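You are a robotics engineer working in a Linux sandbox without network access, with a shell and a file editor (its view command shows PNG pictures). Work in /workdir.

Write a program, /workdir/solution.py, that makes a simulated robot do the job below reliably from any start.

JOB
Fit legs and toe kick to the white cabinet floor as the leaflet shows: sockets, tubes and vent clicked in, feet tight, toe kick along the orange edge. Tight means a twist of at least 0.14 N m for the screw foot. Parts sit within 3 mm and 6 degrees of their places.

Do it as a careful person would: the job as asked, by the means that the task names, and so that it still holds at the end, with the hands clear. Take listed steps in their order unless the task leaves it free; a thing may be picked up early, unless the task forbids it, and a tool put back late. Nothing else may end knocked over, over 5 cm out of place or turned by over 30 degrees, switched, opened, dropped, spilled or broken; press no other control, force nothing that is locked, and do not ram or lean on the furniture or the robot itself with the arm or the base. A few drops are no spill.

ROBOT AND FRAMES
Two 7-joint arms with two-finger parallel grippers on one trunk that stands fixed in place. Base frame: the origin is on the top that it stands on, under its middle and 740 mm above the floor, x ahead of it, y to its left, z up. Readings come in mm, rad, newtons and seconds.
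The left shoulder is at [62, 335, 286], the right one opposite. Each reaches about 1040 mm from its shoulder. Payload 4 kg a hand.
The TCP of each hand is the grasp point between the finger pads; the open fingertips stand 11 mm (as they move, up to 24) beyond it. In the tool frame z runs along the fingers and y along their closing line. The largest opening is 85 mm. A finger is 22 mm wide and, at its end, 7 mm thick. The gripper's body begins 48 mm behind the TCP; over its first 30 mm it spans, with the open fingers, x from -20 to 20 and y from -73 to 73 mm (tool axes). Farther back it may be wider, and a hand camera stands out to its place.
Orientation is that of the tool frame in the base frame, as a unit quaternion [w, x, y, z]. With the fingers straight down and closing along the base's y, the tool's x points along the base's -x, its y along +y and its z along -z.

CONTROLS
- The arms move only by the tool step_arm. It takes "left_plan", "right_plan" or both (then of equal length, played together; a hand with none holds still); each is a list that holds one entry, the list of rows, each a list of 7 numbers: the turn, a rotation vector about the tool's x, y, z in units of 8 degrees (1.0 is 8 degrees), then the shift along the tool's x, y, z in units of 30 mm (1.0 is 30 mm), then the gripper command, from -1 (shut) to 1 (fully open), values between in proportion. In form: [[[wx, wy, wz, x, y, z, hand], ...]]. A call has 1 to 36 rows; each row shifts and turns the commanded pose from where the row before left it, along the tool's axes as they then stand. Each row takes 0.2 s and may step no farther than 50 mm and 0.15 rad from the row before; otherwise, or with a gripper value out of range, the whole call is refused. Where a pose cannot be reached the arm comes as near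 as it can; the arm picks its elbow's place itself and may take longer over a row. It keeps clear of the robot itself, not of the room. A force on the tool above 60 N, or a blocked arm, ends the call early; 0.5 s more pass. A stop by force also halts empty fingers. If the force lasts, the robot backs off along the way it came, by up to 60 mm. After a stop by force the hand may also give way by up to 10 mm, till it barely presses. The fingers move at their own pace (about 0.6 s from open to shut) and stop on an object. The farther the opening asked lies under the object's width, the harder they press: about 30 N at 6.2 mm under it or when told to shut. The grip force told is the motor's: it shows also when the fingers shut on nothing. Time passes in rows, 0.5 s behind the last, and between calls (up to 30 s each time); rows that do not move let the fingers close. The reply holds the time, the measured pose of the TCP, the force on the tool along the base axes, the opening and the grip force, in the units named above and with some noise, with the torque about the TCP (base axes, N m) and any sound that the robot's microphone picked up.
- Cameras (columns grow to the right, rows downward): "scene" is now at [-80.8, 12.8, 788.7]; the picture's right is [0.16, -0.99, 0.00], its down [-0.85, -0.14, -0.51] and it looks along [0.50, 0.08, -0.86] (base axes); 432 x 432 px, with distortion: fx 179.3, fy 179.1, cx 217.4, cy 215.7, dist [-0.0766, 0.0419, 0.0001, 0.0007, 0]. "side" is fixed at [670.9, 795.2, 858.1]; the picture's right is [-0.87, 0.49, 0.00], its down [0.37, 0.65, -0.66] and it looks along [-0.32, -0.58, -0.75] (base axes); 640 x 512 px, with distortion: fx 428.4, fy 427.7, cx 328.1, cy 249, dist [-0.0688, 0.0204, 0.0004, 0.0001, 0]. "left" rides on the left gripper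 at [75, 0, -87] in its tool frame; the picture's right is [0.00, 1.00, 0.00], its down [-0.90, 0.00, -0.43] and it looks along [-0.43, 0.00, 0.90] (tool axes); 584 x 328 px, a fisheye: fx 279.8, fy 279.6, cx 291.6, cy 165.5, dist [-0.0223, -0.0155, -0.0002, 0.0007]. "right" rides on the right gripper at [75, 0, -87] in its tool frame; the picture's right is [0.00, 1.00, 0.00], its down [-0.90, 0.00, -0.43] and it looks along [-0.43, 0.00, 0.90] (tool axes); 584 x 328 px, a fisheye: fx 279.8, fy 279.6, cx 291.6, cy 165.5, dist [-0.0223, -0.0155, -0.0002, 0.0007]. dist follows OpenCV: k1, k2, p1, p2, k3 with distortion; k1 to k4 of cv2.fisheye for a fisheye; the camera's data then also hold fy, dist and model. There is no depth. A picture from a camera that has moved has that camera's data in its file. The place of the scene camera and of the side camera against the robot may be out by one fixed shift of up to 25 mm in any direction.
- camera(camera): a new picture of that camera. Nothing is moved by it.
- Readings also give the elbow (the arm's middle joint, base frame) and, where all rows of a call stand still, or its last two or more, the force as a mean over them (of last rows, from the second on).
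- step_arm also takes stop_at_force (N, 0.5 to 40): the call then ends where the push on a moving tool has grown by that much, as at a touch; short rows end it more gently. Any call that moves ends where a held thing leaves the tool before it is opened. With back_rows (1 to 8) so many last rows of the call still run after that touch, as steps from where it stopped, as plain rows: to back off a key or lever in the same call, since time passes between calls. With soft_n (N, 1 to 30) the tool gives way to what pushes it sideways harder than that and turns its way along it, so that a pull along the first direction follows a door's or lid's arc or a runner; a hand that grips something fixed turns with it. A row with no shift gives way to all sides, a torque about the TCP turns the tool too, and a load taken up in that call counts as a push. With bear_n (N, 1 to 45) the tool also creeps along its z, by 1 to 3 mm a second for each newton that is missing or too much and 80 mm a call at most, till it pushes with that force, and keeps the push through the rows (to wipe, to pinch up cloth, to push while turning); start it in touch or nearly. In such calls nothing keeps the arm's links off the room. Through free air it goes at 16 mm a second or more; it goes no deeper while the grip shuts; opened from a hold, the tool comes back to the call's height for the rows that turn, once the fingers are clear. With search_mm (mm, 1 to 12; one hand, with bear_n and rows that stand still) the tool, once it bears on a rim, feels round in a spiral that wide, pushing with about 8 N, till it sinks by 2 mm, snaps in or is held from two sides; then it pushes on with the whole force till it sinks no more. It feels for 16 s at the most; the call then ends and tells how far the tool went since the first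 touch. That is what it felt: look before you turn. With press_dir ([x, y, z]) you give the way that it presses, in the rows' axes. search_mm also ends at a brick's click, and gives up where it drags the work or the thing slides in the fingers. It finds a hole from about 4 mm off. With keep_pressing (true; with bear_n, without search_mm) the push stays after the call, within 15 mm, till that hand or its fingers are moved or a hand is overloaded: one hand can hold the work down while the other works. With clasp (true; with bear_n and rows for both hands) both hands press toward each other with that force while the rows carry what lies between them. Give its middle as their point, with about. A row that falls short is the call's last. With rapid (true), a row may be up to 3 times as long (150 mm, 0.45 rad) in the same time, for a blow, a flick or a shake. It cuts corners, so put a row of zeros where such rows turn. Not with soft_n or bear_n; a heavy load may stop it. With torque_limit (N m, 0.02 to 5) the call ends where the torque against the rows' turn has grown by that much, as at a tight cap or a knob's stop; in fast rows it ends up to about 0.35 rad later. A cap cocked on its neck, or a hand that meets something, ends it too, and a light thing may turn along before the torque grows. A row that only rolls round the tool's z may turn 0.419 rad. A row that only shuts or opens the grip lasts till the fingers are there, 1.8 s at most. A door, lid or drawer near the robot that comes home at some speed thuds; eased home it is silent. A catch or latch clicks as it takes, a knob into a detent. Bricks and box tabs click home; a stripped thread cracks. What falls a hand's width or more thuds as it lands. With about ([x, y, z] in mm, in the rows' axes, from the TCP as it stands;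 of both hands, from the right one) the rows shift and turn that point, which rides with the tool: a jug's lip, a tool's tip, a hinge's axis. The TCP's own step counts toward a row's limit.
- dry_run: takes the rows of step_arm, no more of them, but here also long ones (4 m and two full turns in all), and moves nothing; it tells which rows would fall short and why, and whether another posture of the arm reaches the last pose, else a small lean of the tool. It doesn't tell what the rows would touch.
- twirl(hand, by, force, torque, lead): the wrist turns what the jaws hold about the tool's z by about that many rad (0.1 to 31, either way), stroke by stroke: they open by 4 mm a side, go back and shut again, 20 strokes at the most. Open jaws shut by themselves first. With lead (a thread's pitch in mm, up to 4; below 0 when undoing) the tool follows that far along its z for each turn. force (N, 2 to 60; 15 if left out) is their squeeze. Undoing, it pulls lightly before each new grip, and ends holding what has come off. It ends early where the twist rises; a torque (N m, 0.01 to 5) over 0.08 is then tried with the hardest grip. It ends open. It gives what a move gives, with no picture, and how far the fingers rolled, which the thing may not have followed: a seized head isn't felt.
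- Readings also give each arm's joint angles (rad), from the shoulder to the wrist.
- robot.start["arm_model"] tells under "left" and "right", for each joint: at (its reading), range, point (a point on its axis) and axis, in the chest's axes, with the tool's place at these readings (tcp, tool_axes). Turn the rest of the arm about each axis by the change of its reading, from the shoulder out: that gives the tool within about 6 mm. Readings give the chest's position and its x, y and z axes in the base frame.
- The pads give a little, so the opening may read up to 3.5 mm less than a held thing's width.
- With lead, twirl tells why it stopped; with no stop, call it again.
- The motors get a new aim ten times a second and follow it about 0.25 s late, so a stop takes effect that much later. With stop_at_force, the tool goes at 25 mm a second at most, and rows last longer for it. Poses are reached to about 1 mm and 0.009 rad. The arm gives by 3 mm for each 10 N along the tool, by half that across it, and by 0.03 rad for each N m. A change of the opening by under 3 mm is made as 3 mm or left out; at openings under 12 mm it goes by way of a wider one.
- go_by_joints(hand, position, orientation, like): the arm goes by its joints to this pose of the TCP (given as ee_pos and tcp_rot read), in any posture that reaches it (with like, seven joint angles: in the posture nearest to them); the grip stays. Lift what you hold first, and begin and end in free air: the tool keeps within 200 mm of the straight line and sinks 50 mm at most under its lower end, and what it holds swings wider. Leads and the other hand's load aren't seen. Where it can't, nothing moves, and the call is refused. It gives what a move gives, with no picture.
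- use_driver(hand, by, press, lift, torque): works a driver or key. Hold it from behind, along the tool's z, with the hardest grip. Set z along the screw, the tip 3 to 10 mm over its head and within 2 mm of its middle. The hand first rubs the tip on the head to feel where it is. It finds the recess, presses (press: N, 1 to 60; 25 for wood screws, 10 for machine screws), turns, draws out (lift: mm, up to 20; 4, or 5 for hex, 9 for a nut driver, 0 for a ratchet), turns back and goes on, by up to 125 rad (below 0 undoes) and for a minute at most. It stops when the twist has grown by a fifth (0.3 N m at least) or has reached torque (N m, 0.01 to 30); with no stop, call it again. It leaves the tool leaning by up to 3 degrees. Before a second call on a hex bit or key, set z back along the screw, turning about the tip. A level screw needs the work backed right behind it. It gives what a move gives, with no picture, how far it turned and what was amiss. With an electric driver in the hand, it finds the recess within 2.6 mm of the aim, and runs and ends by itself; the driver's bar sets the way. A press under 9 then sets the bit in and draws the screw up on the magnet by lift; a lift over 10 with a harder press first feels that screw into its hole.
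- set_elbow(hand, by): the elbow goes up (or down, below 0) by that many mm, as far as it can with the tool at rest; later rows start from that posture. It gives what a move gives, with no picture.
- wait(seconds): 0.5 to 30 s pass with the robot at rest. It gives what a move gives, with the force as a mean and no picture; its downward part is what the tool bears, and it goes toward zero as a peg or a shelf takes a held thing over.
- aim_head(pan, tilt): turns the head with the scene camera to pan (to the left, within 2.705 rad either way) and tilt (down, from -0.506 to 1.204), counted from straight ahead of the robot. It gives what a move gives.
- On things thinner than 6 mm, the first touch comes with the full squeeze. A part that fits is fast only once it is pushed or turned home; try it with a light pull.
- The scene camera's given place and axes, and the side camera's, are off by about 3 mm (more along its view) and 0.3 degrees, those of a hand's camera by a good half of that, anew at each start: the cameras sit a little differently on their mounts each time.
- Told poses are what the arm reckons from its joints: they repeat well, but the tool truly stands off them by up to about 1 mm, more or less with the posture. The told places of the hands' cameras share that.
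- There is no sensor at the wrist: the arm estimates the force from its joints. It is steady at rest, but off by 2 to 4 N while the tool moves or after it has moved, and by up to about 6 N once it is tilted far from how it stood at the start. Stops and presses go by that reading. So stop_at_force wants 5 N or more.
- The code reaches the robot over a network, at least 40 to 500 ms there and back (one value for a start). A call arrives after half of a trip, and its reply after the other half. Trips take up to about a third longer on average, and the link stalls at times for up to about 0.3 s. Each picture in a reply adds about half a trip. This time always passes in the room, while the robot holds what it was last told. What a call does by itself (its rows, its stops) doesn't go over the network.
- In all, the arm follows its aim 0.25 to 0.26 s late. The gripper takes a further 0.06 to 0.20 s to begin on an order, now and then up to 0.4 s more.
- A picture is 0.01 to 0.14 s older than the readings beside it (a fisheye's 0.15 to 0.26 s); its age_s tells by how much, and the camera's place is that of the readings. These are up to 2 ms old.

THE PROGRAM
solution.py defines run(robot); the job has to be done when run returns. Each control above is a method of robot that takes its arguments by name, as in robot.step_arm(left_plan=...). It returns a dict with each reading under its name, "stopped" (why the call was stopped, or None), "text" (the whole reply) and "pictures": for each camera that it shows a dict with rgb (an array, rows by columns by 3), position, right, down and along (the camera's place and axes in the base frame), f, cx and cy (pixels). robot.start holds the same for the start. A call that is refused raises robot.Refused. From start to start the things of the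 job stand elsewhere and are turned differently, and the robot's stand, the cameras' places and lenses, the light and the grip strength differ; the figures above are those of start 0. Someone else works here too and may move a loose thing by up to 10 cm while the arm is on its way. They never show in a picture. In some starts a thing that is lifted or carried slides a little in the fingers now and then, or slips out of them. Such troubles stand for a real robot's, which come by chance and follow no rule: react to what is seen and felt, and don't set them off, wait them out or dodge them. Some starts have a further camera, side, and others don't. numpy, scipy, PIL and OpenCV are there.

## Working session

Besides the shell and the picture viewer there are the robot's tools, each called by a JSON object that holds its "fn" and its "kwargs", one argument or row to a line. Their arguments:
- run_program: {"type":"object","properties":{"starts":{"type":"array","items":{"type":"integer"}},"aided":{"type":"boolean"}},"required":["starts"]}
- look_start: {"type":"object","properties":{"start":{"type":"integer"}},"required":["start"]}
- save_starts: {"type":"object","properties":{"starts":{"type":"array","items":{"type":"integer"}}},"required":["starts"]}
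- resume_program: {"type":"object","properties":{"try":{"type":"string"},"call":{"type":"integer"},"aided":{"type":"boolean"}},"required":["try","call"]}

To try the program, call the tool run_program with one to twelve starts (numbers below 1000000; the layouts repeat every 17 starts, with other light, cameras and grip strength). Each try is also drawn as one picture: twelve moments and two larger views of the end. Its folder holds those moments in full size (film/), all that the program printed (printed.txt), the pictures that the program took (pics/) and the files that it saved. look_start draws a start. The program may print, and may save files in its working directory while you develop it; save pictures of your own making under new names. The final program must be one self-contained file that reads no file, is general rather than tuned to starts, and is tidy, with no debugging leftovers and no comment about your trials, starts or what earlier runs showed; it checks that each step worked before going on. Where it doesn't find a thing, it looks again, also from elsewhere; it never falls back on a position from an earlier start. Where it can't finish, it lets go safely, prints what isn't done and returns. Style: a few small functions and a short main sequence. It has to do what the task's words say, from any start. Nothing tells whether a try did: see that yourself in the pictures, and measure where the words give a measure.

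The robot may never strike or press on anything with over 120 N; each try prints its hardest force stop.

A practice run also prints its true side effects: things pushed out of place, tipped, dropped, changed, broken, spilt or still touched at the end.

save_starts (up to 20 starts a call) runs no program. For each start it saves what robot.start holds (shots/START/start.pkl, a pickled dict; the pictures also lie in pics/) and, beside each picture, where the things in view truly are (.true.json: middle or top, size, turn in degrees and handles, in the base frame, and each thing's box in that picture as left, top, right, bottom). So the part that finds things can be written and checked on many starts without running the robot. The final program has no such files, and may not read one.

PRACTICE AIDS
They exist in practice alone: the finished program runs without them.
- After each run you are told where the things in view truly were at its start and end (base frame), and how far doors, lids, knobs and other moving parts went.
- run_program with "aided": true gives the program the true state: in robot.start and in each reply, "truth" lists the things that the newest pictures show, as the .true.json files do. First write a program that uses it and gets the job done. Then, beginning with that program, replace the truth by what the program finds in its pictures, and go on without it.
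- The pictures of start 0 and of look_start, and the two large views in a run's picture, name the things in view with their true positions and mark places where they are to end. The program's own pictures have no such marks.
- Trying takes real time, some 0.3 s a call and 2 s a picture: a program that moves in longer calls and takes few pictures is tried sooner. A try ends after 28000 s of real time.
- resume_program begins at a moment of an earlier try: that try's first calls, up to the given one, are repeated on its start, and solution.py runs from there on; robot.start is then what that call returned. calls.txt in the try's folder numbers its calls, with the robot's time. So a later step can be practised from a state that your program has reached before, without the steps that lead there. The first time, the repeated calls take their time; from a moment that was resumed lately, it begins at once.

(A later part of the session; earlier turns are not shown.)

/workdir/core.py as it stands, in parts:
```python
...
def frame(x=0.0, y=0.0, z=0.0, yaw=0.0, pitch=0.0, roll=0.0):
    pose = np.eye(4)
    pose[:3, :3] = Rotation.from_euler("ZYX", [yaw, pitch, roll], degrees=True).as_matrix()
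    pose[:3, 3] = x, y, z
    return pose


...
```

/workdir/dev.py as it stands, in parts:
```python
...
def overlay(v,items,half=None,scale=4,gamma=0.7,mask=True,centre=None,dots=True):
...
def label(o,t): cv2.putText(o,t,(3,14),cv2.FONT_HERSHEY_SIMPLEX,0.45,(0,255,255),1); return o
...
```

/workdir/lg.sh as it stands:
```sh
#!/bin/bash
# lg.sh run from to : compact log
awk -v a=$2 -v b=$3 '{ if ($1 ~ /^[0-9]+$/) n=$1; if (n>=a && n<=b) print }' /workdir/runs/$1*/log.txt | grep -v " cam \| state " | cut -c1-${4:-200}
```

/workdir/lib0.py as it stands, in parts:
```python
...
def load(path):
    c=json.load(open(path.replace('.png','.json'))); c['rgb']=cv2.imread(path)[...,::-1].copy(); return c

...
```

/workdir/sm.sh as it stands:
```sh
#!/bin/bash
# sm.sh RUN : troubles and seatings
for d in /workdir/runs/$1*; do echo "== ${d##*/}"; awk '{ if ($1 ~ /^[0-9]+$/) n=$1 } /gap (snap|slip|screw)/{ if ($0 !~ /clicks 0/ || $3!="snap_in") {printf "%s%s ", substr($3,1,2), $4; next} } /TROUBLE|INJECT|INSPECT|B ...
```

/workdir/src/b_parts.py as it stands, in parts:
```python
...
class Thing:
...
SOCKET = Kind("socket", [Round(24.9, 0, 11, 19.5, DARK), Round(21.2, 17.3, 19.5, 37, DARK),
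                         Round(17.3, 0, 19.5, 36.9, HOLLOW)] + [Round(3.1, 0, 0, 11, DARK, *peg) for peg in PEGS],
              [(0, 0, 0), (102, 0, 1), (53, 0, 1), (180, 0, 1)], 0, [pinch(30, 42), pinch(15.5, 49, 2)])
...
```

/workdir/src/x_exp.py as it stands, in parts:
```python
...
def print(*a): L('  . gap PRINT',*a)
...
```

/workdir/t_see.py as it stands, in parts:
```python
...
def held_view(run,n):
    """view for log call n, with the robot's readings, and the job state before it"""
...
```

```bash
cd /workdir; ./sm.sh 024 | grep -v "Trying again" | cut -c1-170 | awk '/^==/{c=0} {c++; if (c<34) print}'
```

```text
== 024_start18
65: INJECT lift socket
68: the socket has slipped out
181: INJECT seat socket
184: the socket has slipped out
196: ranked gap INSPECT 0.58(216,294,34,u1.00) 0.58(216,294,34,u1.00) 0.58(216,294,34,u1.00) 0.58(216,294,34,u1.00) 0.56(216,294,32,u1.00) socket(216.3,294.5,34.6) yaw0.5
[srch 215] sn(0.5,-1.1,0.4) 
242: ranked gap INSPECT 0.46(355,510,26,u-0.49) 0.32(355,510,27,u-0.50) 0.25(354,510,24,u0.60) 0.24(354,509,24,u-0.21) 0.23(354,510,24,u0.60) socket(355.8,510.5,26.5) yaw
[srch 258] sn(-1.0,0.4,-0.0) sn(-0.6,-0.0,0.2) 
328: ranked gap INSPECT 0.29(269,92,42,u0.60) 0.27(269,93,42,u0.60) 0.27(268,93,42,u0.60) 0.22(268,93,39,u0.63) 0.22(268,94,39,u0.62) socket(269.7,93.0,42.4) yaw88.2 up0.
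340: the fingers did not get hold of the socket
511: PRINT Not finished: no socket is to be found. Not fitted: toe kick x1, socket x1, clip x2, tube x4, foot x4, vent x1.

== 024_start19
63: the socket has slipped out
79: ranked gap INSPECT 0.12(229,295,24,u0.60) 0.11(229,295,24,u0.60) 0.11(230,295,17,u0.66) 0.11(229,295,24,u0.60) 0.10(230,295,17,u0.63) socket(229.1,295.9,24.4) yaw23.2
sn(-0.2,0.2,-0.3) 
164: ranked gap INSPECT 0.49(229,295,17,u-1.00) 0.48(229,295,17,u-1.00) 0.47(229,295,17,u-1.00) 0.40(229,295,18,u-1.00) 0.40(229,295,18,u-1.00) socket(229.2,295.6,17.7) y
sn(-0.0,0.1,-0.1) 
197: the arm stopped on its way: stopped (right hand): the held thing left the tool; the commanded pose is now the measured one
213: ranked gap INSPECT 0.60(275,-96,35,u1.00) 0.59(275,-96,35,u1.00) 0.57(275,-96,36,u1.00) 0.57(275,-96,36,u1.00) 0.27(275,-96,36,u-1.00) socket(275.6,-96.1,35.4) yaw10
222: INJECT lift socket
225: the socket has slipped out
241: ranked gap INSPECT 0.56(309,-79,35,u1.00) 0.56(309,-79,35,u1.00) 0.52(309,-79,36,u1.00) 0.52(309,-79,36,u1.00) 0.26(309,-79,36,u-1.00) socket(309.2,-79.4,35.5) yaw-3
[srch 257] 
259: the socket did not click
sn(0.1,-0.5,0.8) [srch 332] sn(0.3,-0.2,-0.2) 
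373: INJECT lift clip
376: the clip has slipped out
392: ranked gap INSPECT 0.76(434,280,13,u1.00) 0.76(434,280,13,u1.00) 0.69(434,280,13,u1.00) 0.69(434,280,13,u1.00) 0.61(434,280,0,u-1.00) clip(434.1,280.1,14.0) yaw175.4
402: INJECT lift clip
405: the clip has slipped out
421: ranked gap INSPECT 0.70(568,418,13,u1.00) 0.70(568,418,13,u1.00) 0.67(569,418,13,u1.00) 0.67(569,418,13,u1.00) 0.66(569,418,0,u-1.00) clip(569.0,418.9,14.0) yaw-76.9
436: INJECT seat clip
439: the clip has slipped out
sl(-0.4,-0.2,95.6) 
451: ranked gap INSPECT 0.59(276,-138,31,u1.00) 0.59(276,-138,31,u1.00) 0.59(276,-138,31,u1.00) 0.43(277,-138,33,u1.00) 0.27(278,-140,37,u1.00) clip(277.0,-138.6,31.3) ya
sl(0.1,0.3,0.3) sl(0.4,-0.4,0.2) sn(1.1,0.1,0.0) 
535: it found no way there; nothing moved
sn(0.3,-0.3,-4.5) 
571: INJECT seat tube
574: the tube has slipped out
589: ranked gap INSPECT 0.53(405,-130,62,u1.00) 0.53(405,-130,62,u1.00) 0.52(405,-130,62,u1.00) 0.30(404,-130,65,u1.00) 0.17(405,-130,73,u1.00) tube(405.2,-130.4,62.7) ya
sn(0.3,-0.2,-1.0) [srch 648] sn(1.8,-2.3,-2.8) 
667: INJECT seat foot
670: the foot has slipped out
== 024_start20
68: INJECT seat socket
71: the socket has slipped out
84: ranked gap INSPECT 0.59(281,-60,34,u1.00) 0.59(281,-60,34,u1.00) 0.58(281,-60,34,u1.00) 0.58(281,-60,34,u1.00) 0.51(281,-60,36,u1.00) socket(281.9,-60.1,35.0) yaw0.6 
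95: INJECT lift socket
98: the socket has slipped out
155: INJECT lift socket
158: the socket has slipped out
164:Error in w
164:ValueError: not enough values to unpack (expected 2, got 0)

== 024_start24
sn(0.2,0.0,-0.6) sn(-0.2,-0.1,0.2) 
115: INJECT hover socket
117: the socket has slipped out
129: ranked gap INSPECT 0.59(279,233,34,u1.00) 0.59(279,233,34,u1.00) 0.59(279,233,34,u1.00) 0.59(279,233,34,u1.00) 0.45(279,233,32,u1.00) socket(279.8,233.4,34.4) yaw2.0
sn(-0.1,0.1,0.1) sn(0.4,0.1,0.8) sl(0.2,-0.5,0.3) sl(0.8,0.3,0.0) sn(-0.2,0.3,-1.4) sn(0.5,2.1,-1.4) sn(0.5,0.5,-1.1) 
317: INJECT lift tube
320: the tube has slipped out
320: no free way for the arm
320: PRINT Not finished: a tube could not be fitted. Not fitted: toe kick x1, tube x1, foot x4, vent x1.
320: no free way for the arm

== 024_start26
[srch 71] sn(2.6,-0.4,0.3) sn(0.6,-0.1,0.0) 
110: the fingers did not get hold of the socket
131: ranked gap INSPECT 0.67(190,358,18,u1.00) 0.67(190,358,18,u1.00) 0.57(190,358,18,u1.00) 0.57(190,358,18,u1.00) 0.22(190,358,18,u-1.00) socket(190.3,358.2,18.5) yaw0.
146: INJECT hover socket
148: the socket has slipped out
160: ranked gap INSPECT 0.60(270,279,34,u1.00) 0.60(270,279,34,u1.00) 0.60(270,279,34,u1.00) 0.59(270,279,34,u1.00) 0.51(270,280,32,u1.00) socket(270.9,280.0,34.4) yaw4.8
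sn(0.0,0.4,-0.1) [srch 201] sn(1.1,-1.8,-0.1) 
216: INJECT lift clip
219: the clip has slipped out
235: ranked gap INSPECT 0.80(438,386,13,u1.00) 0.80(438,386,13,u1.00) 0.72(438,386,13,u1.00) 0.72(438,386,13,u1.00) 0.64(439,385,0,u-1.00) clip(438.6,386.1,14.0) yaw-138.
sl(-0.3,-0.4,0.1) sl(0.2,0.1,0.5) sn(-0.4,-0.4,0.5) 
315: it found no way there; nothing moved
sn(-0.6,1.0,-0.0) [srch 379] sn(1.6,0.5,-0.7) 
419: INJECT lift tube
422: the tube has slipped out
440: ranked gap INSPECT 0.82(303,160,33,u0.00) 0.78(303,160,33,u0.01) tube(303.9,160.4,33.7) yaw172.6 up0.00 T(0.9,0.4,-0.3) y-7.0 t89 
sn(0.3,-0.1,-0.4) sc(-2.2,-1.4,3.1) 
494: INJECT lift foot
497: the foot has slipped out
513: ranked gap INSPECT 0.80(408,-334,18,u0.45) 0.80(408,-334,18,u0.45) 0.72(408,-334,18,u0.46) 0.72(408,-334,18,u0.46) 0.05(409,-336,25,u0.00) foot(408.2,-334.9,18.0) ya
sc(-0.7,-0.5,2.7) 
543: INJECT lift foot
546: the foot has slipped out
562: ranked gap INSPECT 0.72(318,-127,18,u0.45) 0.72(318,-127,18,u0.45) 0.63(318,-127,17,u0.45) 0.63(318,-127,17,u0.45) 0.09(319,-127,25,u0.00) foot(318.7,-127.6,18.0) ya
571: INJECT lift foot
574: the foot has slipped out
590: ranked gap INSPECT 0.67(507,-430,21,u-1.00) 0.67(507,-430,21,u-1.00) 0.61(507,-430,21,u-1.00) 0.61(507,-430,21,u-1.00) foot(507.6,-430.2,21.7) yaw180.0 up-1.00 T(0.6
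602: INJECT lift foot
605: the foot has slipped out
625: ranked gap INSPECT 0.60(382,-63,21,u-1.00) 0.59(382,-63,21,u-1.00) 0.50(382,-63,21,u-1.00) 0.50(382,-63,21,u-1.00) -0.34(380,-74,21,u1.00) foot(382.8,-63.1,21.7) yaw
693: ranked gap INSPECT 0.83(215,-114,18,u0.45) 0.83(215,-114,18,u0.45) 0.75(215,-114,18,u0.45) 0.75(215,-114,18,u0.45) 0.75(215,-114,18,u0.45) foot(215.3,-114.4,18.0) ya
sc(-0.7,-0.7,3.6) 
== 024_start57
68: INJECT hover socket
70: the socket has slipped out
80: ranked gap INSPECT 0.62(373,134,36,u1.00) 0.56(373,134,35,u1.00) 0.56(373,134,35,u1.00) 0.55(373,134,35,u1.00) 0.17(377,138,32,u1.00) socket(373.1,134.9,36.5) yaw0.1 
[srch 96] sn(-7.5,0.7,-0.3) sn(0.6,0.3,-0.2) sn(-0.3,0.2,-0.0) 
161: INJECT seat socket
164: the socket has slipped out
174: ranked gap INSPECT 0.59(272,-111,34,u1.00) 0.58(272,-111,34,u1.00) 0.58(272,-111,34,u1.00) 0.58(272,-111,34,u1.00) 0.44(272,-111,36,u1.00) socket(272.3,-111.3,34.7) 
181: the socket has slipped out
191: ranked gap INSPECT 0.62(272,-111,33,u1.00) 0.62(272,-111,33,u1.00) 0.62(272,-111,33,u1.00) 0.61(272,-111,33,u1.00) 0.47(272,-111,32,u1.00) socket(272.5,-111.3,34.0) 
sn(0.2,0.4,-0.3) sl(0.3,-0.0,0.3) 
290: INJECT seat clip
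293: the clip has slipped out
sl(-0.3,-0.2,89.9) 
303: ranked gap INSPECT 0.56(247,134,30,u1.00) 0.56(247,134,30,u1.00) 0.56(247,134,30,u1.00) 0.42(247,134,33,u1.00) 0.27(249,133,37,u1.00) clip(247.3,135.0,31.0) yaw-176.
sl(0.2,-0.1,-0.4) 
330: the tube has slipped out
350: ranked gap INSPECT 0.80(114,-79,15,u0.00) 0.80(114,-79,15,u0.00) 0.71(114,-79,15,u-0.00) 0.71(114,-79,15,u-0.00) tube(114.2,-79.6,15.7) yaw-175.2 up0.00 T(0.2,-0.6,-
386: it found no way there; nothing moved
sn(0.8,1.2,1.2) sn(1.1,0.7,0.6) 
477: INJECT lift tube
480: the tube has slipped out
496: ranked gap INSPECT 0.84(299,10,33,u0.00) 0.84(299,10,33,u0.00) 0.78(299,10,33,u0.01) 0.77(299,10,33,u0.01) tube(299.9,10.6,33.7) yaw160.9 up0.00 T(-1.1,-1.4,-0.3) y-
529: INJECT lift tube
532: the tube has slipped out
538:Error in w
538:ValueError: not enough values to unpack (expected 2, got 0)
```

```bash
cd /workdir; ./lg.sh 024_start24 309 320 220 | head -30; echo; ./lg.sh 024_start18 60 72 200; ./lg.sh 024_start18 72 125 260 | grep -v "go_b\|find "; echo; ./lg.sh 024_start18 300 400 260 | grep -v "go_b\|find [^s]"
```

```text
309 678 go_b r (335.9,109.2,166.1) F(-1,-1,0) w40.8  
310 684 go_b r (321.3,108.8,114.0) F(1,-0,-1) w40.8  
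  . fit_resting 0.77 d(-0.1,1.0,0.0) tube(339.5,109.9,33.7) yaw179.6 up0.00 T(-0.5,-0.1,0.7) y160.0 t90 
313 689 step r (321.4,109.8,43.6) F(0,-1,-2) w40.8 stop=12 
314 690 step r (321.5,109.8,43.7) F(0,-1,-2) w30.8  
315 694 step r (321.3,109.9,113.3) F(1,-0,-2) w30.8  
  . gap INJECT lift tube
318 696 step r (321.3,109.8,138.6) F(-0,-1,-3) w30.8  
319 698 step r (321.4,109.9,138.5) F(-0,-1,-2) w44.8  heard:thud
320 699 step r (321.4,109.9,138.4) F(-0,-1,-3) w0.0  
  !! TROUBLE the tube has slipped out
  . gap PRINT Trying again: the tube has slipped out.
  !! TROUBLE no free way for the arm
  !! TROUBLE no free way for the arm
  . gap PRINT Trying again: no free way for the arm.
  !! TROUBLE no free way for the arm
  . gap PRINT Trying again: no free way for the arm.
  !! TROUBLE no free way for the arm
  . gap PRINT Trying again: no free way for the arm.
  !! TROUBLE no free way for the arm
  . gap PRINT Trying again: no free way for the arm.
  !! TROUBLE no free way for the arm
  . gap PRINT Trying again: no free way for the arm.
  !! TROUBLE no free way for the arm
  . gap PRINT Trying again: no free way for the arm.
  !! TROUBLE no free way for the arm
  . gap PRINT Trying again: no free way for the arm.
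  !! TROUBLE no free way for the arm
  . gap PRINT Trying again: no free way for the arm.
  !! TROUBLE no free way for the arm

  . fit_resting 0.70 d(0.2,1.3,-0.0) socket(257.6,463.8,18.5) yaw0.0 up1.00 T(0.6,-0.2,-0.5) y101.0 t0 
61 153 step l (260.4,465.8,45.6) F(2,-0,1) w52.5 stop=12 
62 155 step l (260.3,465.8,45.5) F(2,-0,1) w42.9  
63 158 step l (261.0,465.6,115.4) F(-0,0,-1) w42.9  
  . gap INJECT lift socket
66 161 step l (260.8,465.4,140.2) F(0,-0,-2) w42.9  
67 162 step l (260.7,465.2,140.1) F(0,-0,-2) w55.7  
68 164 step l (260.8,465.3,140.1) F(0,0,-2) w0.0  
  !! TROUBLE the socket has slipped out
  . gap PRINT Trying again: the socket has slipped out.
69 166 go_b l (235.8,401.7,234.4) F(1,1,1) w0.0  
72 172 go_b l (267.0,522.3,226.0) F(0,0,-1) w0.0  
  . take_stock tube(159,-85,16); tube(61,-96,16); tube(100,-206,16); tube(222,-342,16); vent(433,294,10); foot(102,6,22); foot(330,-252,22); sock(50,485,18); sock(104,220,19); sock(162,482,18); foot(520,-84,22); foot(264,-77,22); toe (465,-121,50); clip(482,58
  . choose 0.8 right socket(104.3,219.9,18.5) yaw0.0 up1.00 T(0.3,-1.1,-0.5) y-161.0 t0 fit=True w42 toolz(-0.13,0.22,-0.97) hold(2,-3,45) [3s]
114 280 step r (35.9,-115.3,355.7) F(2,1,-1) w51.9  
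  . fit_resting 0.61 d(-0.4,-0.3,-0.0) socket(103.9,219.7,18.5) yaw0.0 up1.00 T(-0.1,-1.3,-0.5) y-161.0 t0 

300 718 step l (282.1,175.6,53.8) F(0,-1,-0) w58.9  
301 720 step l (282.2,176.2,124.6) F(1,0,-1) w58.9  
  . gap after socket(331.1,41.1,25.5) yaw-0.8 up1.00 T(0.1,-1.9,-0.5) y-1.0 t0
  . choose 1.2 right socket(274.0,167.0,42.4) yaw-64.2 up0.60 fit=True w42 toolz(0.44,0.44,-0.79) hold(-2,3,45) 
305 726 step r (179.6,-603.8,340.0) F(3,1,0) w51.9  
  . fit_resting 0.00 d(-0.0,-0.0,-0.0) socket(274.0,167.0,42.4) yaw-64.1 up0.60 
  . find socket 0.91(216,289,10) 0.85(216,289,-10) 0.82(218,286,6) 0.78(327,44,10) 0.75(224,285,-2) 0.73(268,92,6) 0.71(331,285,10) [5s]
318 759 step l (179.2,603.8,340.4) F(1,1,0) w85.3  
  . find socket 0.47(267,91,-2) 0.46(265,93,10) 0.45(269,92,6) 0.37(266,94,-10) 
  . ranked gap INSPECT 0.29(269,92,42,u0.60) 0.27(269,93,42,u0.60) 0.27(268,93,42,u0.60) 0.22(268,93,39,u0.63) 0.22(268,94,39,u0.62) socket(269.7,93.0,42.4) yaw88.2 up0.60 T(-1.3,-0.0,-0.6) y-14.0 t102 
  . choose 0.8 right socket(269.7,93.0,42.4) yaw88.2 up0.60 T(-1.3,-0.0,-0.6) y-14.0 t102 fit=True w42 toolz(-0.59,-0.18,-0.79) hold(-2,3,45) 
330 790 step r (179.6,-604.0,340.3) F(1,-1,-1) w51.9  
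  . fit_resting 0.38 d(-1.3,0.4,-0.0) socket(268.6,92.7,42.4) yaw85.6 up0.60 T(-2.4,-0.3,-0.6) y-14.0 t102 
335 802 step r (286.4,97.1,61.2) F(1,-2,-1) w51.9 stop=12 
336 804 step r (286.2,96.4,61.3) F(1,-1,0) w48.7  
337 805 step r (286.2,96.4,61.3) F(1,-1,0) w51.6  
338 807 step r (286.8,96.8,132.1) F(2,-2,-0) w51.6  
  . gap after socket(331.1,41.1,25.5) yaw-0.8 up1.00 T(0.1,-1.9,-0.5) y-1.0 t0
  !! TROUBLE the fingers did not get hold of the socket
  . gap PRINT Trying again: the fingers did not get hold of the socket.
341 810 step r (286.8,97.0,142.2) F(2,-2,-2) w51.6  
  . choose 1.2 right socket(268.6,92.7,42.4) yaw85.6 up0.60 T(-2.4,0.7,0.4) y0.0 t102 fit=True w42 toolz(-0.13,-0.04,-0.99) hold(-7,13,45) 
342 811 step r (286.8,96.9,141.9) F(2,-2,-1) w51.6  
  . fit_resting 0.22 d(-0.4,0.9,0.0) socket(268.7,91.1,42.4) yaw75.6 up0.60 T(-2.3,-0.9,0.4) y0.0 t102 
  . find socket 1.10(328,42,10) 1.00(159,-65,6) 0.90(216,287,10) 0.87(218,284,6) 0.86(325,40,6) 0.85(326,43,-10) 0.83(331,283,10) [3s]
  . find socket 0.87(88,-198,10) 0.69(227,-357,10) 0.68(150,-72,10) 0.68(464,28,10) 0.61(88,-204,-2) 0.61(225,-359,6) 0.58(88,-198,-10) [10s]
  . take_stock tube(101,-206,16); vent(433,295,10); tube(160,-85,16); tube(63,-97,16); foot(331,-252,22); tube(223,-342,16); foot(103,5,22); clip(363,508,14); foot(264,-77,22); foot(520,-84,22); clip(481,585,14); toe (466,-120,50) [59s]
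```

```bash
cd /workdir; cat > /tmp/t.py <<'EOF'
from t_sv import *
cams=sorted(pickle.load(open('runs/024_start18/cams.pk','rb'))); print([c for c in cams if 305<c<345])
ims=[]
for n in [c for c in cams if 310<c<345]:
    v,j=held_view('024_start18',n); o=overlay(v,[(SOCKET,frame(271,92,43)@frame(*-SOCKET.middle))],dots=False); ims.append(label(cv2.resize(o,(300,300)),str(n)))
cv2.imwrite('v/a.png',np.vstack([np.hstack(ims[:4]),np.hstack((ims[4:]+ims)[:4])]))
for r in SOCKET.rests: print(Thing(SOCKET,r).middle)
EOF
PYTHONPATH=. python3 /tmp/t.py; grep -n "take_stock" runs/024_start18/log.txt | cut -c1-420 | head -4; grep "find socket" runs/024_start18/log.txt | head -4
```

```text
37:  . take_stock vent(433,294,10); tube(160,-88,16); tube(101,-208,16); sock(50,484,19); sock(104,221,18); sock(163,482,19); tube(62,-99,16); foot(331,-255,22); sock(257,462,19); tube(223,-345,16); foot(520,-86,22); foot(263,-80,22); clip(345,503,14); clip(482,584,14); toe (465,-122,51); foot(102,4,22) [13s]
104:  . take_stock tube(159,-85,16); tube(61,-96,16); tube(100,-206,16); tube(222,-342,16); vent(433,294,10); foot(102,6,22); foot(330,-252,22); sock(50,485,18); sock(104,220,19); sock(162,482,18); foot(520,-84,22); foot(264,-77,22); toe (465,-121,50); clip(482,585,14); clip(-39,101,39) [68s]
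152:  . take_stock tube(101,-206,16); vent(433,295,10); tube(160,-86,16); sock(50,485,18); foot(331,-252,22); tube(223,-342,16); tube(63,-97,16); foot(103,4,22); sock(163,482,18); sock(105,220,18); foot(521,-84,22); foot(264,-78,22); toe (466,-120,50); clip(482,584,14); sock(354,514,19) [53s]
432:  . take_stock tube(101,-206,16); vent(433,295,10); tube(160,-85,16); tube(63,-97,16); foot(331,-252,22); tube(223,-342,16); foot(103,5,22); clip(363,508,14); foot(264,-77,22); foot(520,-84,22); clip(481,585,14); toe (466,-120,50) [59s]
  . find socket 1.52(49,483,10) 1.45(104,220,10) 1.44(162,481,10) 1.43(257,462,10) 0.78(87,-199,10) 0.71(60,-79,10) 0.66(228,-360,10) 
  . find socket 1.37(162,482,10) 1.10(165,480,6) 1.08(163,483,-10) 0.97(168,486,-2) 0.84(351,511,6) 0.77(342,508,10) 0.73(352,512,-10) 
  . find socket 1.44(49,484,10) 1.43(104,219,10) 1.36(161,482,10) 1.01(162,481,-10) 0.99(50,484,-10) 0.97(166,485,6) 0.95(52,489,6) [11s]
  . find socket 1.48(50,484,10) 1.30(162,481,10) 1.26(105,220,10) 1.05(51,484,-10) 0.97(164,482,-10) 0.93(54,486,-2) 0.92(54,483,6) [11s]Traceback (most recent call last):
  File "/tmp/t.py", line 1, in <module>
    from t_sv import *
  File "/workdir/t_sv.py", line 1, in <module>
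    from t_see import *
  File "/workdir/t_see.py", line 1, in <module>
    from dev import *
  File "/workdir/dev.py", line 1, in <module>
    import os,json,glob,re,sys,pickle,numpy as np,cv2
ModuleNotFoundError: No module named 'cv2'
```

View /workdir/v/a.png

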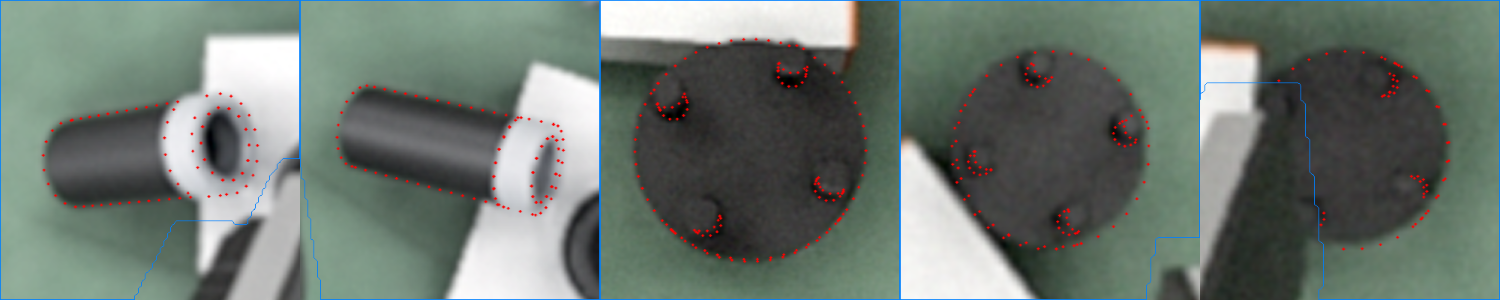

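```bash
cd /workdir; cp /tmp/t.py tt.py; python3 tt.py;  ./lg.sh 024_start18 232 285 230 | grep -v "go_b\|find [^s]"
```

```text
[309, 312, 315, 322, 325, 328, 334, 340]
[ 0.   0.  18.5]
[ 0.    0.   24.58]
[ 0.   0.  24.4]
[ 0.   0.  18.5]
  . find socket 1.40(163,482,10) 1.25(169,481,6) 1.16(163,483,-10) 1.06(168,483,-2) 0.94(354,511,6) 0.78(352,512,-10) 0.77(352,512,10) [3s]
233 572 step l (339.5,573.8,226.0) F(2,0,-0) w85.3  
  . find socket 0.62(354,508,-2) 0.58(354,514,6) 0.56(351,511,10) 0.55(352,512,-10) 
  . ranked gap INSPECT 0.46(355,510,26,u-0.49) 0.32(355,510,27,u-0.50) 0.25(354,510,24,u0.60) 0.24(354,509,24,u-0.21) 0.23(354,510,24,u0.60) socket(355.8,510.5,26.5) yaw-126.5 up-0.49 T(0.8,-0.5,-1.5) y-179.0 t119 
  . choose 0.9 left socket(162.8,482.0,18.5) yaw0.0 up1.00 T(0.8,-1.0,-0.5) y128.0 t0 fit=True w42 toolz(-0.25,-0.43,-0.87) hold(5,8,46) 
243 598 step l (361.9,524.2,136.0) F(1,-1,-1) w52.5  
  . fit_resting 0.70 d(-0.7,0.6,-0.0) socket(162.0,482.6,18.5) yaw0.0 up1.00 T(0.0,-0.4,-0.5) y128.0 t0 
247 605 step l (165.6,489.0,45.2) F(0,-1,0) w51.9 stop=12 
248 607 step l (165.3,489.8,46.0) F(0,-1,3) w42.3  
249 610 step l (165.8,489.7,115.2) F(0,0,-1) w42.3  
  . fit_held 0.40 d(-0.3,0.0,0.3)(-0.0,-0.1,-0.0) socket(161.8,482.5,88.5) yaw0.3 up1.00 T(-0.2,0.5,-0.5) y128.0 t0 
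  . fit_held 0.48 d(-0.1,0.1,0.1)(-0.0,-2.3,-0.0) socket(161.5,481.8,88.9) yaw0.3 up1.00 T(-0.5,-0.2,-0.1) y128.0 t0 
  . fit_held 0.50 d(-0.4,0.1,0.5)(-0.1,-0.0,-0.2) socket(161.6,481.9,88.3) yaw36.6 up1.00 T(-0.4,-0.1,-0.7) y128.0 t0 
  . peg_turn 36.3 
  . destination socket(333.6,294.6,25.5) yaw0.0 up1.00 final=True q(-0.1,0.6,0.0,1.9,-0.2,1.2,-0.2) 
  . fit_held 0.72 d(0.0,0.3,0.1)(-0.5,-0.0,-0.8) socket(333.9,294.0,95.6) yaw-1.0 up1.00 T(-0.1,0.0,-0.4) y91.0 t0 
  . peg_turn -1.0 
  . fit_resting 0.87 d(-0.9,-1.8,0.0) cabinet floor(273.8,167.8,9.0) yaw-0.7 up1.00 T(1.8,-0.2,0.0) y-91.0 t0 
  . fit_resting 0.87 d(-0.9,-1.8,0.0) cabinet floor(273.7,167.8,9.0) yaw-0.7 up1.00 T(1.7,-0.2,0.0) y-91.0 t0 
  . hover socket(333.7,294.5,95.7) yaw-0.4 up1.00 T(-0.3,0.5,-0.3) y91.0 t0
255 620 step l (341.2,295.0,67.1) F(1,0,-0) w42.3 stop=9 
256 621 step l (342.6,295.7,64.1) F(1,-0,-0) w42.3 stop=9 stopp:row 5 (left): F
257 623 step l (342.5,296.0,64.0) F(2,0,10) w42.3 bear=12 
258 627 step l (342.0,295.4,57.6) F(1,-0,-1) w42.3 bear=12 sear=3 stopp:row 8 (left): it sank and bears again, or is held from two sides the l:[-0.6, -0.6, -6.3]
259 629 step l (341.6,295.4,53.0) F(-2,0,20) w42.3 bear=22 heard:snap
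  . gap snap_in (-1.0,0.4,-0.0) clicks 1
260 631 step l (341.5,295.5,52.9) F(1,-0,0) w52.5  
261 633 step l (342.2,294.6,114.8) F(2,-1,0) w52.5  
  . gap after socket(334.2,292.1,25.5) yaw-0.7 up1.00 T(0.2,-0.9,-0.5) y89.0 t1
  . choose 1.1 left socket(50.1,484.8,18.5) yaw0.0 up1.00 T(0.1,-0.2,-0.5) y24.0 t0 fit=True w42 toolz(-0.00,-0.50,-0.87) hold(0,9,46) 
264 636 step l (342.0,294.6,114.5) F(2,-1,0) w52.5  
  . fit_resting 0.60 d(-0.1,0.4,-0.0) socket(50.0,485.2,18.5) yaw0.0 up1.00 T(-0.0,0.2,-0.5) y24.0 t0 
268 645 step l (49.8,494.3,46.5) F(1,-0,-0) w52.5 stop=12 
269 647 step l (49.8,494.0,46.4) F(1,-0,-1) w42.3  
270 650 step l (50.4,494.3,116.1) F(0,-1,-1) w42.3  
  . fit_held 0.35 d(-0.7,-0.2,0.4)(-0.0,-0.1,-0.0) socket(50.2,484.5,88.0) yaw-0.1 up1.00 T(0.2,-0.5,0.0) y24.0 t0 
  . fit_held 0.39 d(-0.3,-0.2,-0.3)(0.0,-1.9,0.0) socket(50.2,484.3,88.7) yaw-0.1 up1.00 T(0.2,-0.7,0.7) y24.0 t0 
  . fit_held 0.47 d(-0.3,-0.1,0.3)(-0.2,-0.0,-0.3) socket(50.2,484.0,87.9) yaw24.3 up1.00 T(0.2,-1.0,-0.1) y24.0 t0 
  . peg_turn 24.4 
  . destination socket(331.3,42.1,25.5) yaw-0.7 up1.00 final=True q(0.5,0.5,0.1,2.1,-0.8,0.8,-0.8) 
  . fit_held 0.36 d(0.6,-0.3,-0.2)(-0.8,-0.0,-1.5) socket(332.2,42.3,95.6) yaw-3.0 up1.00 T(0.2,-0.7,0.6) y-1.0 t0 
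  . peg_turn -2.3 
  . fit_resting 0.99 d(0.2,-0.8,-0.0) cabinet floor(274.0,167.0,9.0) yaw-0.8 up1.00 T(1.0,-1.0,0.0) y-91.0 t0 
  . fit_resting 0.99 d(0.3,-0.8,-0.0) cabinet floor(274.0,167.0,9.0) yaw-0.9 up1.00 T(1.0,-1.0,0.0) y-91.0 t0 
  . hover socket(332.0,41.7,95.7) yaw-1.9 up1.00 T(0.0,-1.3,0.7) y-1.0 t0
278 665 step l (334.0,49.8,66.7) F(-1,-0,-0) w42.3 stop=9 
279 667 step l (334.4,49.9,58.8) F(1,0,-0) w42.3 stop=9 stopp:row 8 (left): F
280 670 step l (334.3,49.9,58.1) F(-1,2,10) w42.3 bear=12 
281 672 step l (334.6,50.5,53.4) F(-1,4,21) w42.3 bear=22 heard:snap
  . gap snap_in (-0.6,-0.0,0.2) clicks 1
282 674 step l (334.6,50.6,53.4) F(0,0,2) w52.5  
283 676 step l (333.5,49.2,115.0) F(1,0,-0) w52.5  
  . gap after socket(331.1,41.1,25.5) yaw-0.8 up1.00 T(0.1,-1.9,-0.5) y-1.0 t0
  . choose 6.6 left socket(355.8,510.5,26.5) yaw-126.5 up-0.49 T(0.8,-0.5,-1.5) y-179.0 t119 fit=False w49 toolz(0.38,-0.34,-0.86) hold(-6,10,15) 
```

View /workdir/v/a.png

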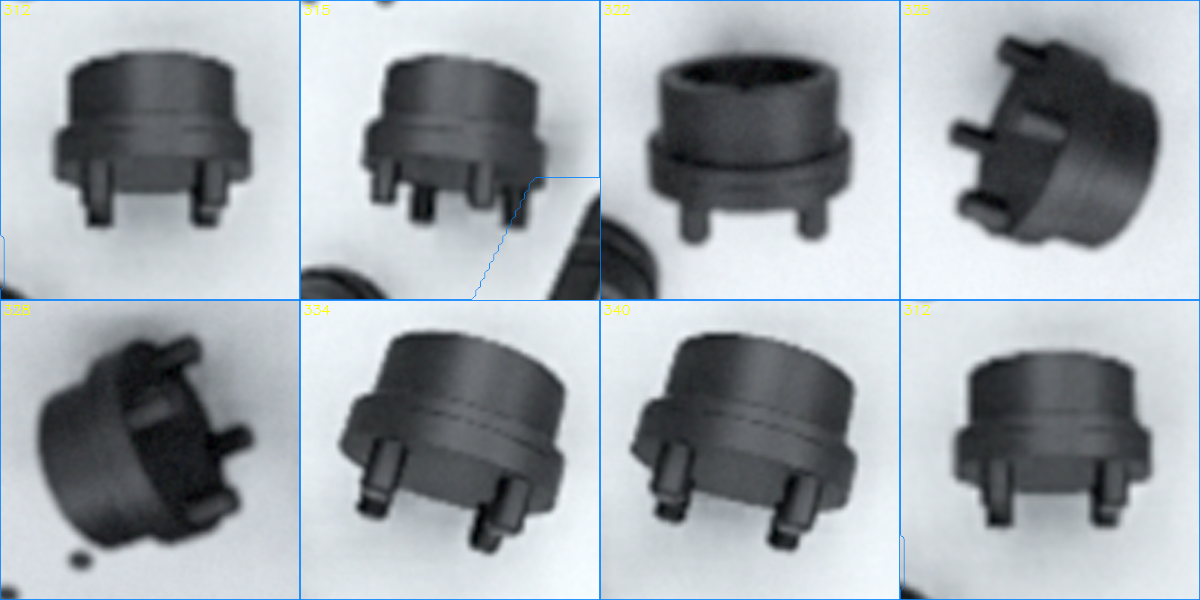

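```bash
cd /workdir; ls runs/024_start24 | grep -v state | head; tail -5 runs/024_start24/calls.txt | cut -c1-400; ./lg.sh 024_start24 290 309 200 | tail -22; echo; ./sm.sh 024_start19 | grep -v "Trying again" | tail -n +34 | cut -c1-190;  ./sm.sh 024_start26 | grep -v "Trying again" | tail -n +34 | cut -c1-190
```

```text
calls.txt
cams.pk
film
film.png
log.txt
pics
printed.txt
solution.py
316 694.7 s wait
317 694.9 s camera
318 696.5 s step_arm
319 697.8 s step_arm
320 699.3 s step_arm
290 641 go_b r (419.8,-278.3,227.7) F(0,-1,-1) w40.8  
291 645 go_b r (126.0,56.1,99.1) F(1,-0,-2) w40.8  
  . fit_resting 0.84 d(0.8,1.5,-0.0) tube(131.6,59.9,15.7) yaw-155.9 up0.00 T(0.6,-0.1,0.7) y-156.0 t90 
294 650 step r (126.9,57.8,29.2) F(-1,-1,-1) w40.8 stop=12 
295 651 step r (128.0,57.8,29.3) F(-1,-0,-1) w31.2  
296 654 step r (127.6,57.8,99.5) F(-1,0,-2) w31.2  
  . fit_held 0.67 d(-0.1,1.0,-0.1)(-0.0,-0.0,0.0) tube(131.6,58.4,85.6) yaw137.8 up0.00 T(-0.4,-0.6,0.6) y-24.0 t90 
  . fit_held 0.69 d(-0.1,0.8,0.6)(-0.0,-1.5,0.0) tube(131.1,58.4,84.8) yaw-165.4 up0.03 T(-0.9,-0.6,-0.2) y-24.0 t90 
  . destination tube(339.6,108.6,33.7) yaw-180.0 up0.00 final=False q(0.9,0.8,0.0,1.3,-0.2,1.2,-0.8) [7s]
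299 663 go_b r (336.0,109.5,116.8) F(-1,-1,0) w30.8  
302 668 step r (335.8,109.8,61.8) F(0,-1,0) w30.8 stop=8 
303 670 step r (335.9,110.0,49.5) F(-1,-3,3) w30.8 stop=6 
304 672 step r (335.8,110.0,49.4) F(-0,-2,-1) w40.8  
305 674 step r (336.1,109.7,116.6) F(-2,-1,-0) w40.8  
  . gap after tube(397.2,234.3,62.0) yaw0.7 up1.00 T(-0.8,0.3,-0.0) y91.0 t0
  . choose 1.1 right tube(339.6,108.6,33.7) yaw-180.0 up0.00 T(-0.4,-1.4,0.7) y160.0 t90 fit=True w31 toolz(0.71,-0.00,-0.71) hold(-10,0,56) 
308 677 step r (336.0,109.7,116.6) F(-2,-1,-0) w40.8  
309 678 go_b r (335.9,109.2,166.1) F(-1,-1,0) w40.8  

sc(0.1,0.1,114.9) 
682: ranked gap INSPECT -0.46(273,110,89,u1.00) -0.49(273,110,98,u1.00) -0.52(276,102,102,u0.96) -0.56(268,114,109,u1.00) -0.60(274,111,121,u1.00) foot(273.4,110.1,89.2) yaw3.6 up1.00 
727: it found no way there; nothing moved
728: the arm stopped on its way: stopped in row 1 (right hand): the arm was blocked (arm near the robot's body); the commanded pose is now the measured one
731: it found no way there; nothing moved
732: the arm stopped on its way: stopped in row 1 (right hand): the arm was blocked (arm near the robot's body); the commanded pose is now the measured one
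735: it found no way there; nothing moved
736: the arm stopped on its way: stopped in row 1 (right hand): the arm was blocked (arm near the robot's body); the commanded pose is now the measured one
749: INJECT hover foot
751: the foot has slipped out
761: ranked gap INSPECT 0.76(405,-131,101,u1.00) 0.76(405,-131,101,u1.00) 0.76(405,-131,101,u1.00) 0.34(404,-131,98,u1.00) -0.01(406,-134,109,u1.00) foot(405.1,-131.6,101.4) yaw4.6 up1.00 T(
sc(-1.3,-0.8,2.7) sc(-0.3,-0.7,3.2) sc(-0.5,0.5,2.3) 
881: the arm stopped on its way: stopped (left hand): the held thing left the tool; the commanded pose is now the measured one
1005: it found no way there; nothing moved
1048: PRINT Not finished: no foot is to be found. Not fitted: toe kick x1, foot x1, vent x1.

787: ranked gap INSPECT 0.78(349,157,36,u0.45) 0.78(349,157,36,u0.45) 0.70(349,157,35,u0.45) 0.69(349,157,35,u0.45) 0.01(350,156,43,u0.00) foot(349.8,157.4,36.0) yaw-179.9 up0.45 T(0.8,0.4,0
805: INJECT seat foot
808: the foot has slipped out
sc(0.7,-1.0,102.4) 
820: ranked gap INSPECT 0.75(270,280,101,u1.00) 0.75(270,280,101,u1.00) 0.75(270,280,101,u1.00) 0.38(270,279,98,u1.00) -0.15(272,277,109,u1.00) foot(270.7,280.8,101.6) yaw3.7 up1.00 T(0.7,0.
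sc(0.5,-0.0,3.3) 
859: INJECT seat toe kick
862: the toe kick has slipped out
sl(-0.8,-0.1,101.4) 
874: ranked gap INSPECT 0.75(233,155,65,u1.00) 0.66(234,155,65,u1.00) 0.43(234,156,67,u1.00) 0.12(237,149,82,u1.00) 0.11(237,152,79,u1.00) toe kick(234.0,156.0,65.8) yaw1.1 up1.00 T(-0.0,1.0
sl(0.6,1.0,0.6) 
897: measure_board gap measured (-98.0,-0.3,21.7)  clip(-67.2,-124.8,32.0) y1 t0  clip(-69.8,125.2,32.0) y0 t0 board(-97.0,-0.3,66.0) y0 t0 [11s]
ev0.2 ev0.3 
910: INJECT y error -0.6
sn(0.7,1.8,-0.2) 
923: measure_board gap measured (-98.1,3.1,21.7)  clip(-67.2,-123.8,32.0) y0 t0  clip(-68.8,126.2,32.0) y0 t0 board(-97.0,3.7,66.0) y0 t0 [11s]
934: measure_board gap measured (-98.2,0.3,21.7)  clip(-67.2,-123.8,32.0) y0 t0  clip(-69.8,126.2,32.0) y0 t0 board(-97.0,0.7,66.0) y0 t0 [10s]
934: PRINT All parts are fitted.
```

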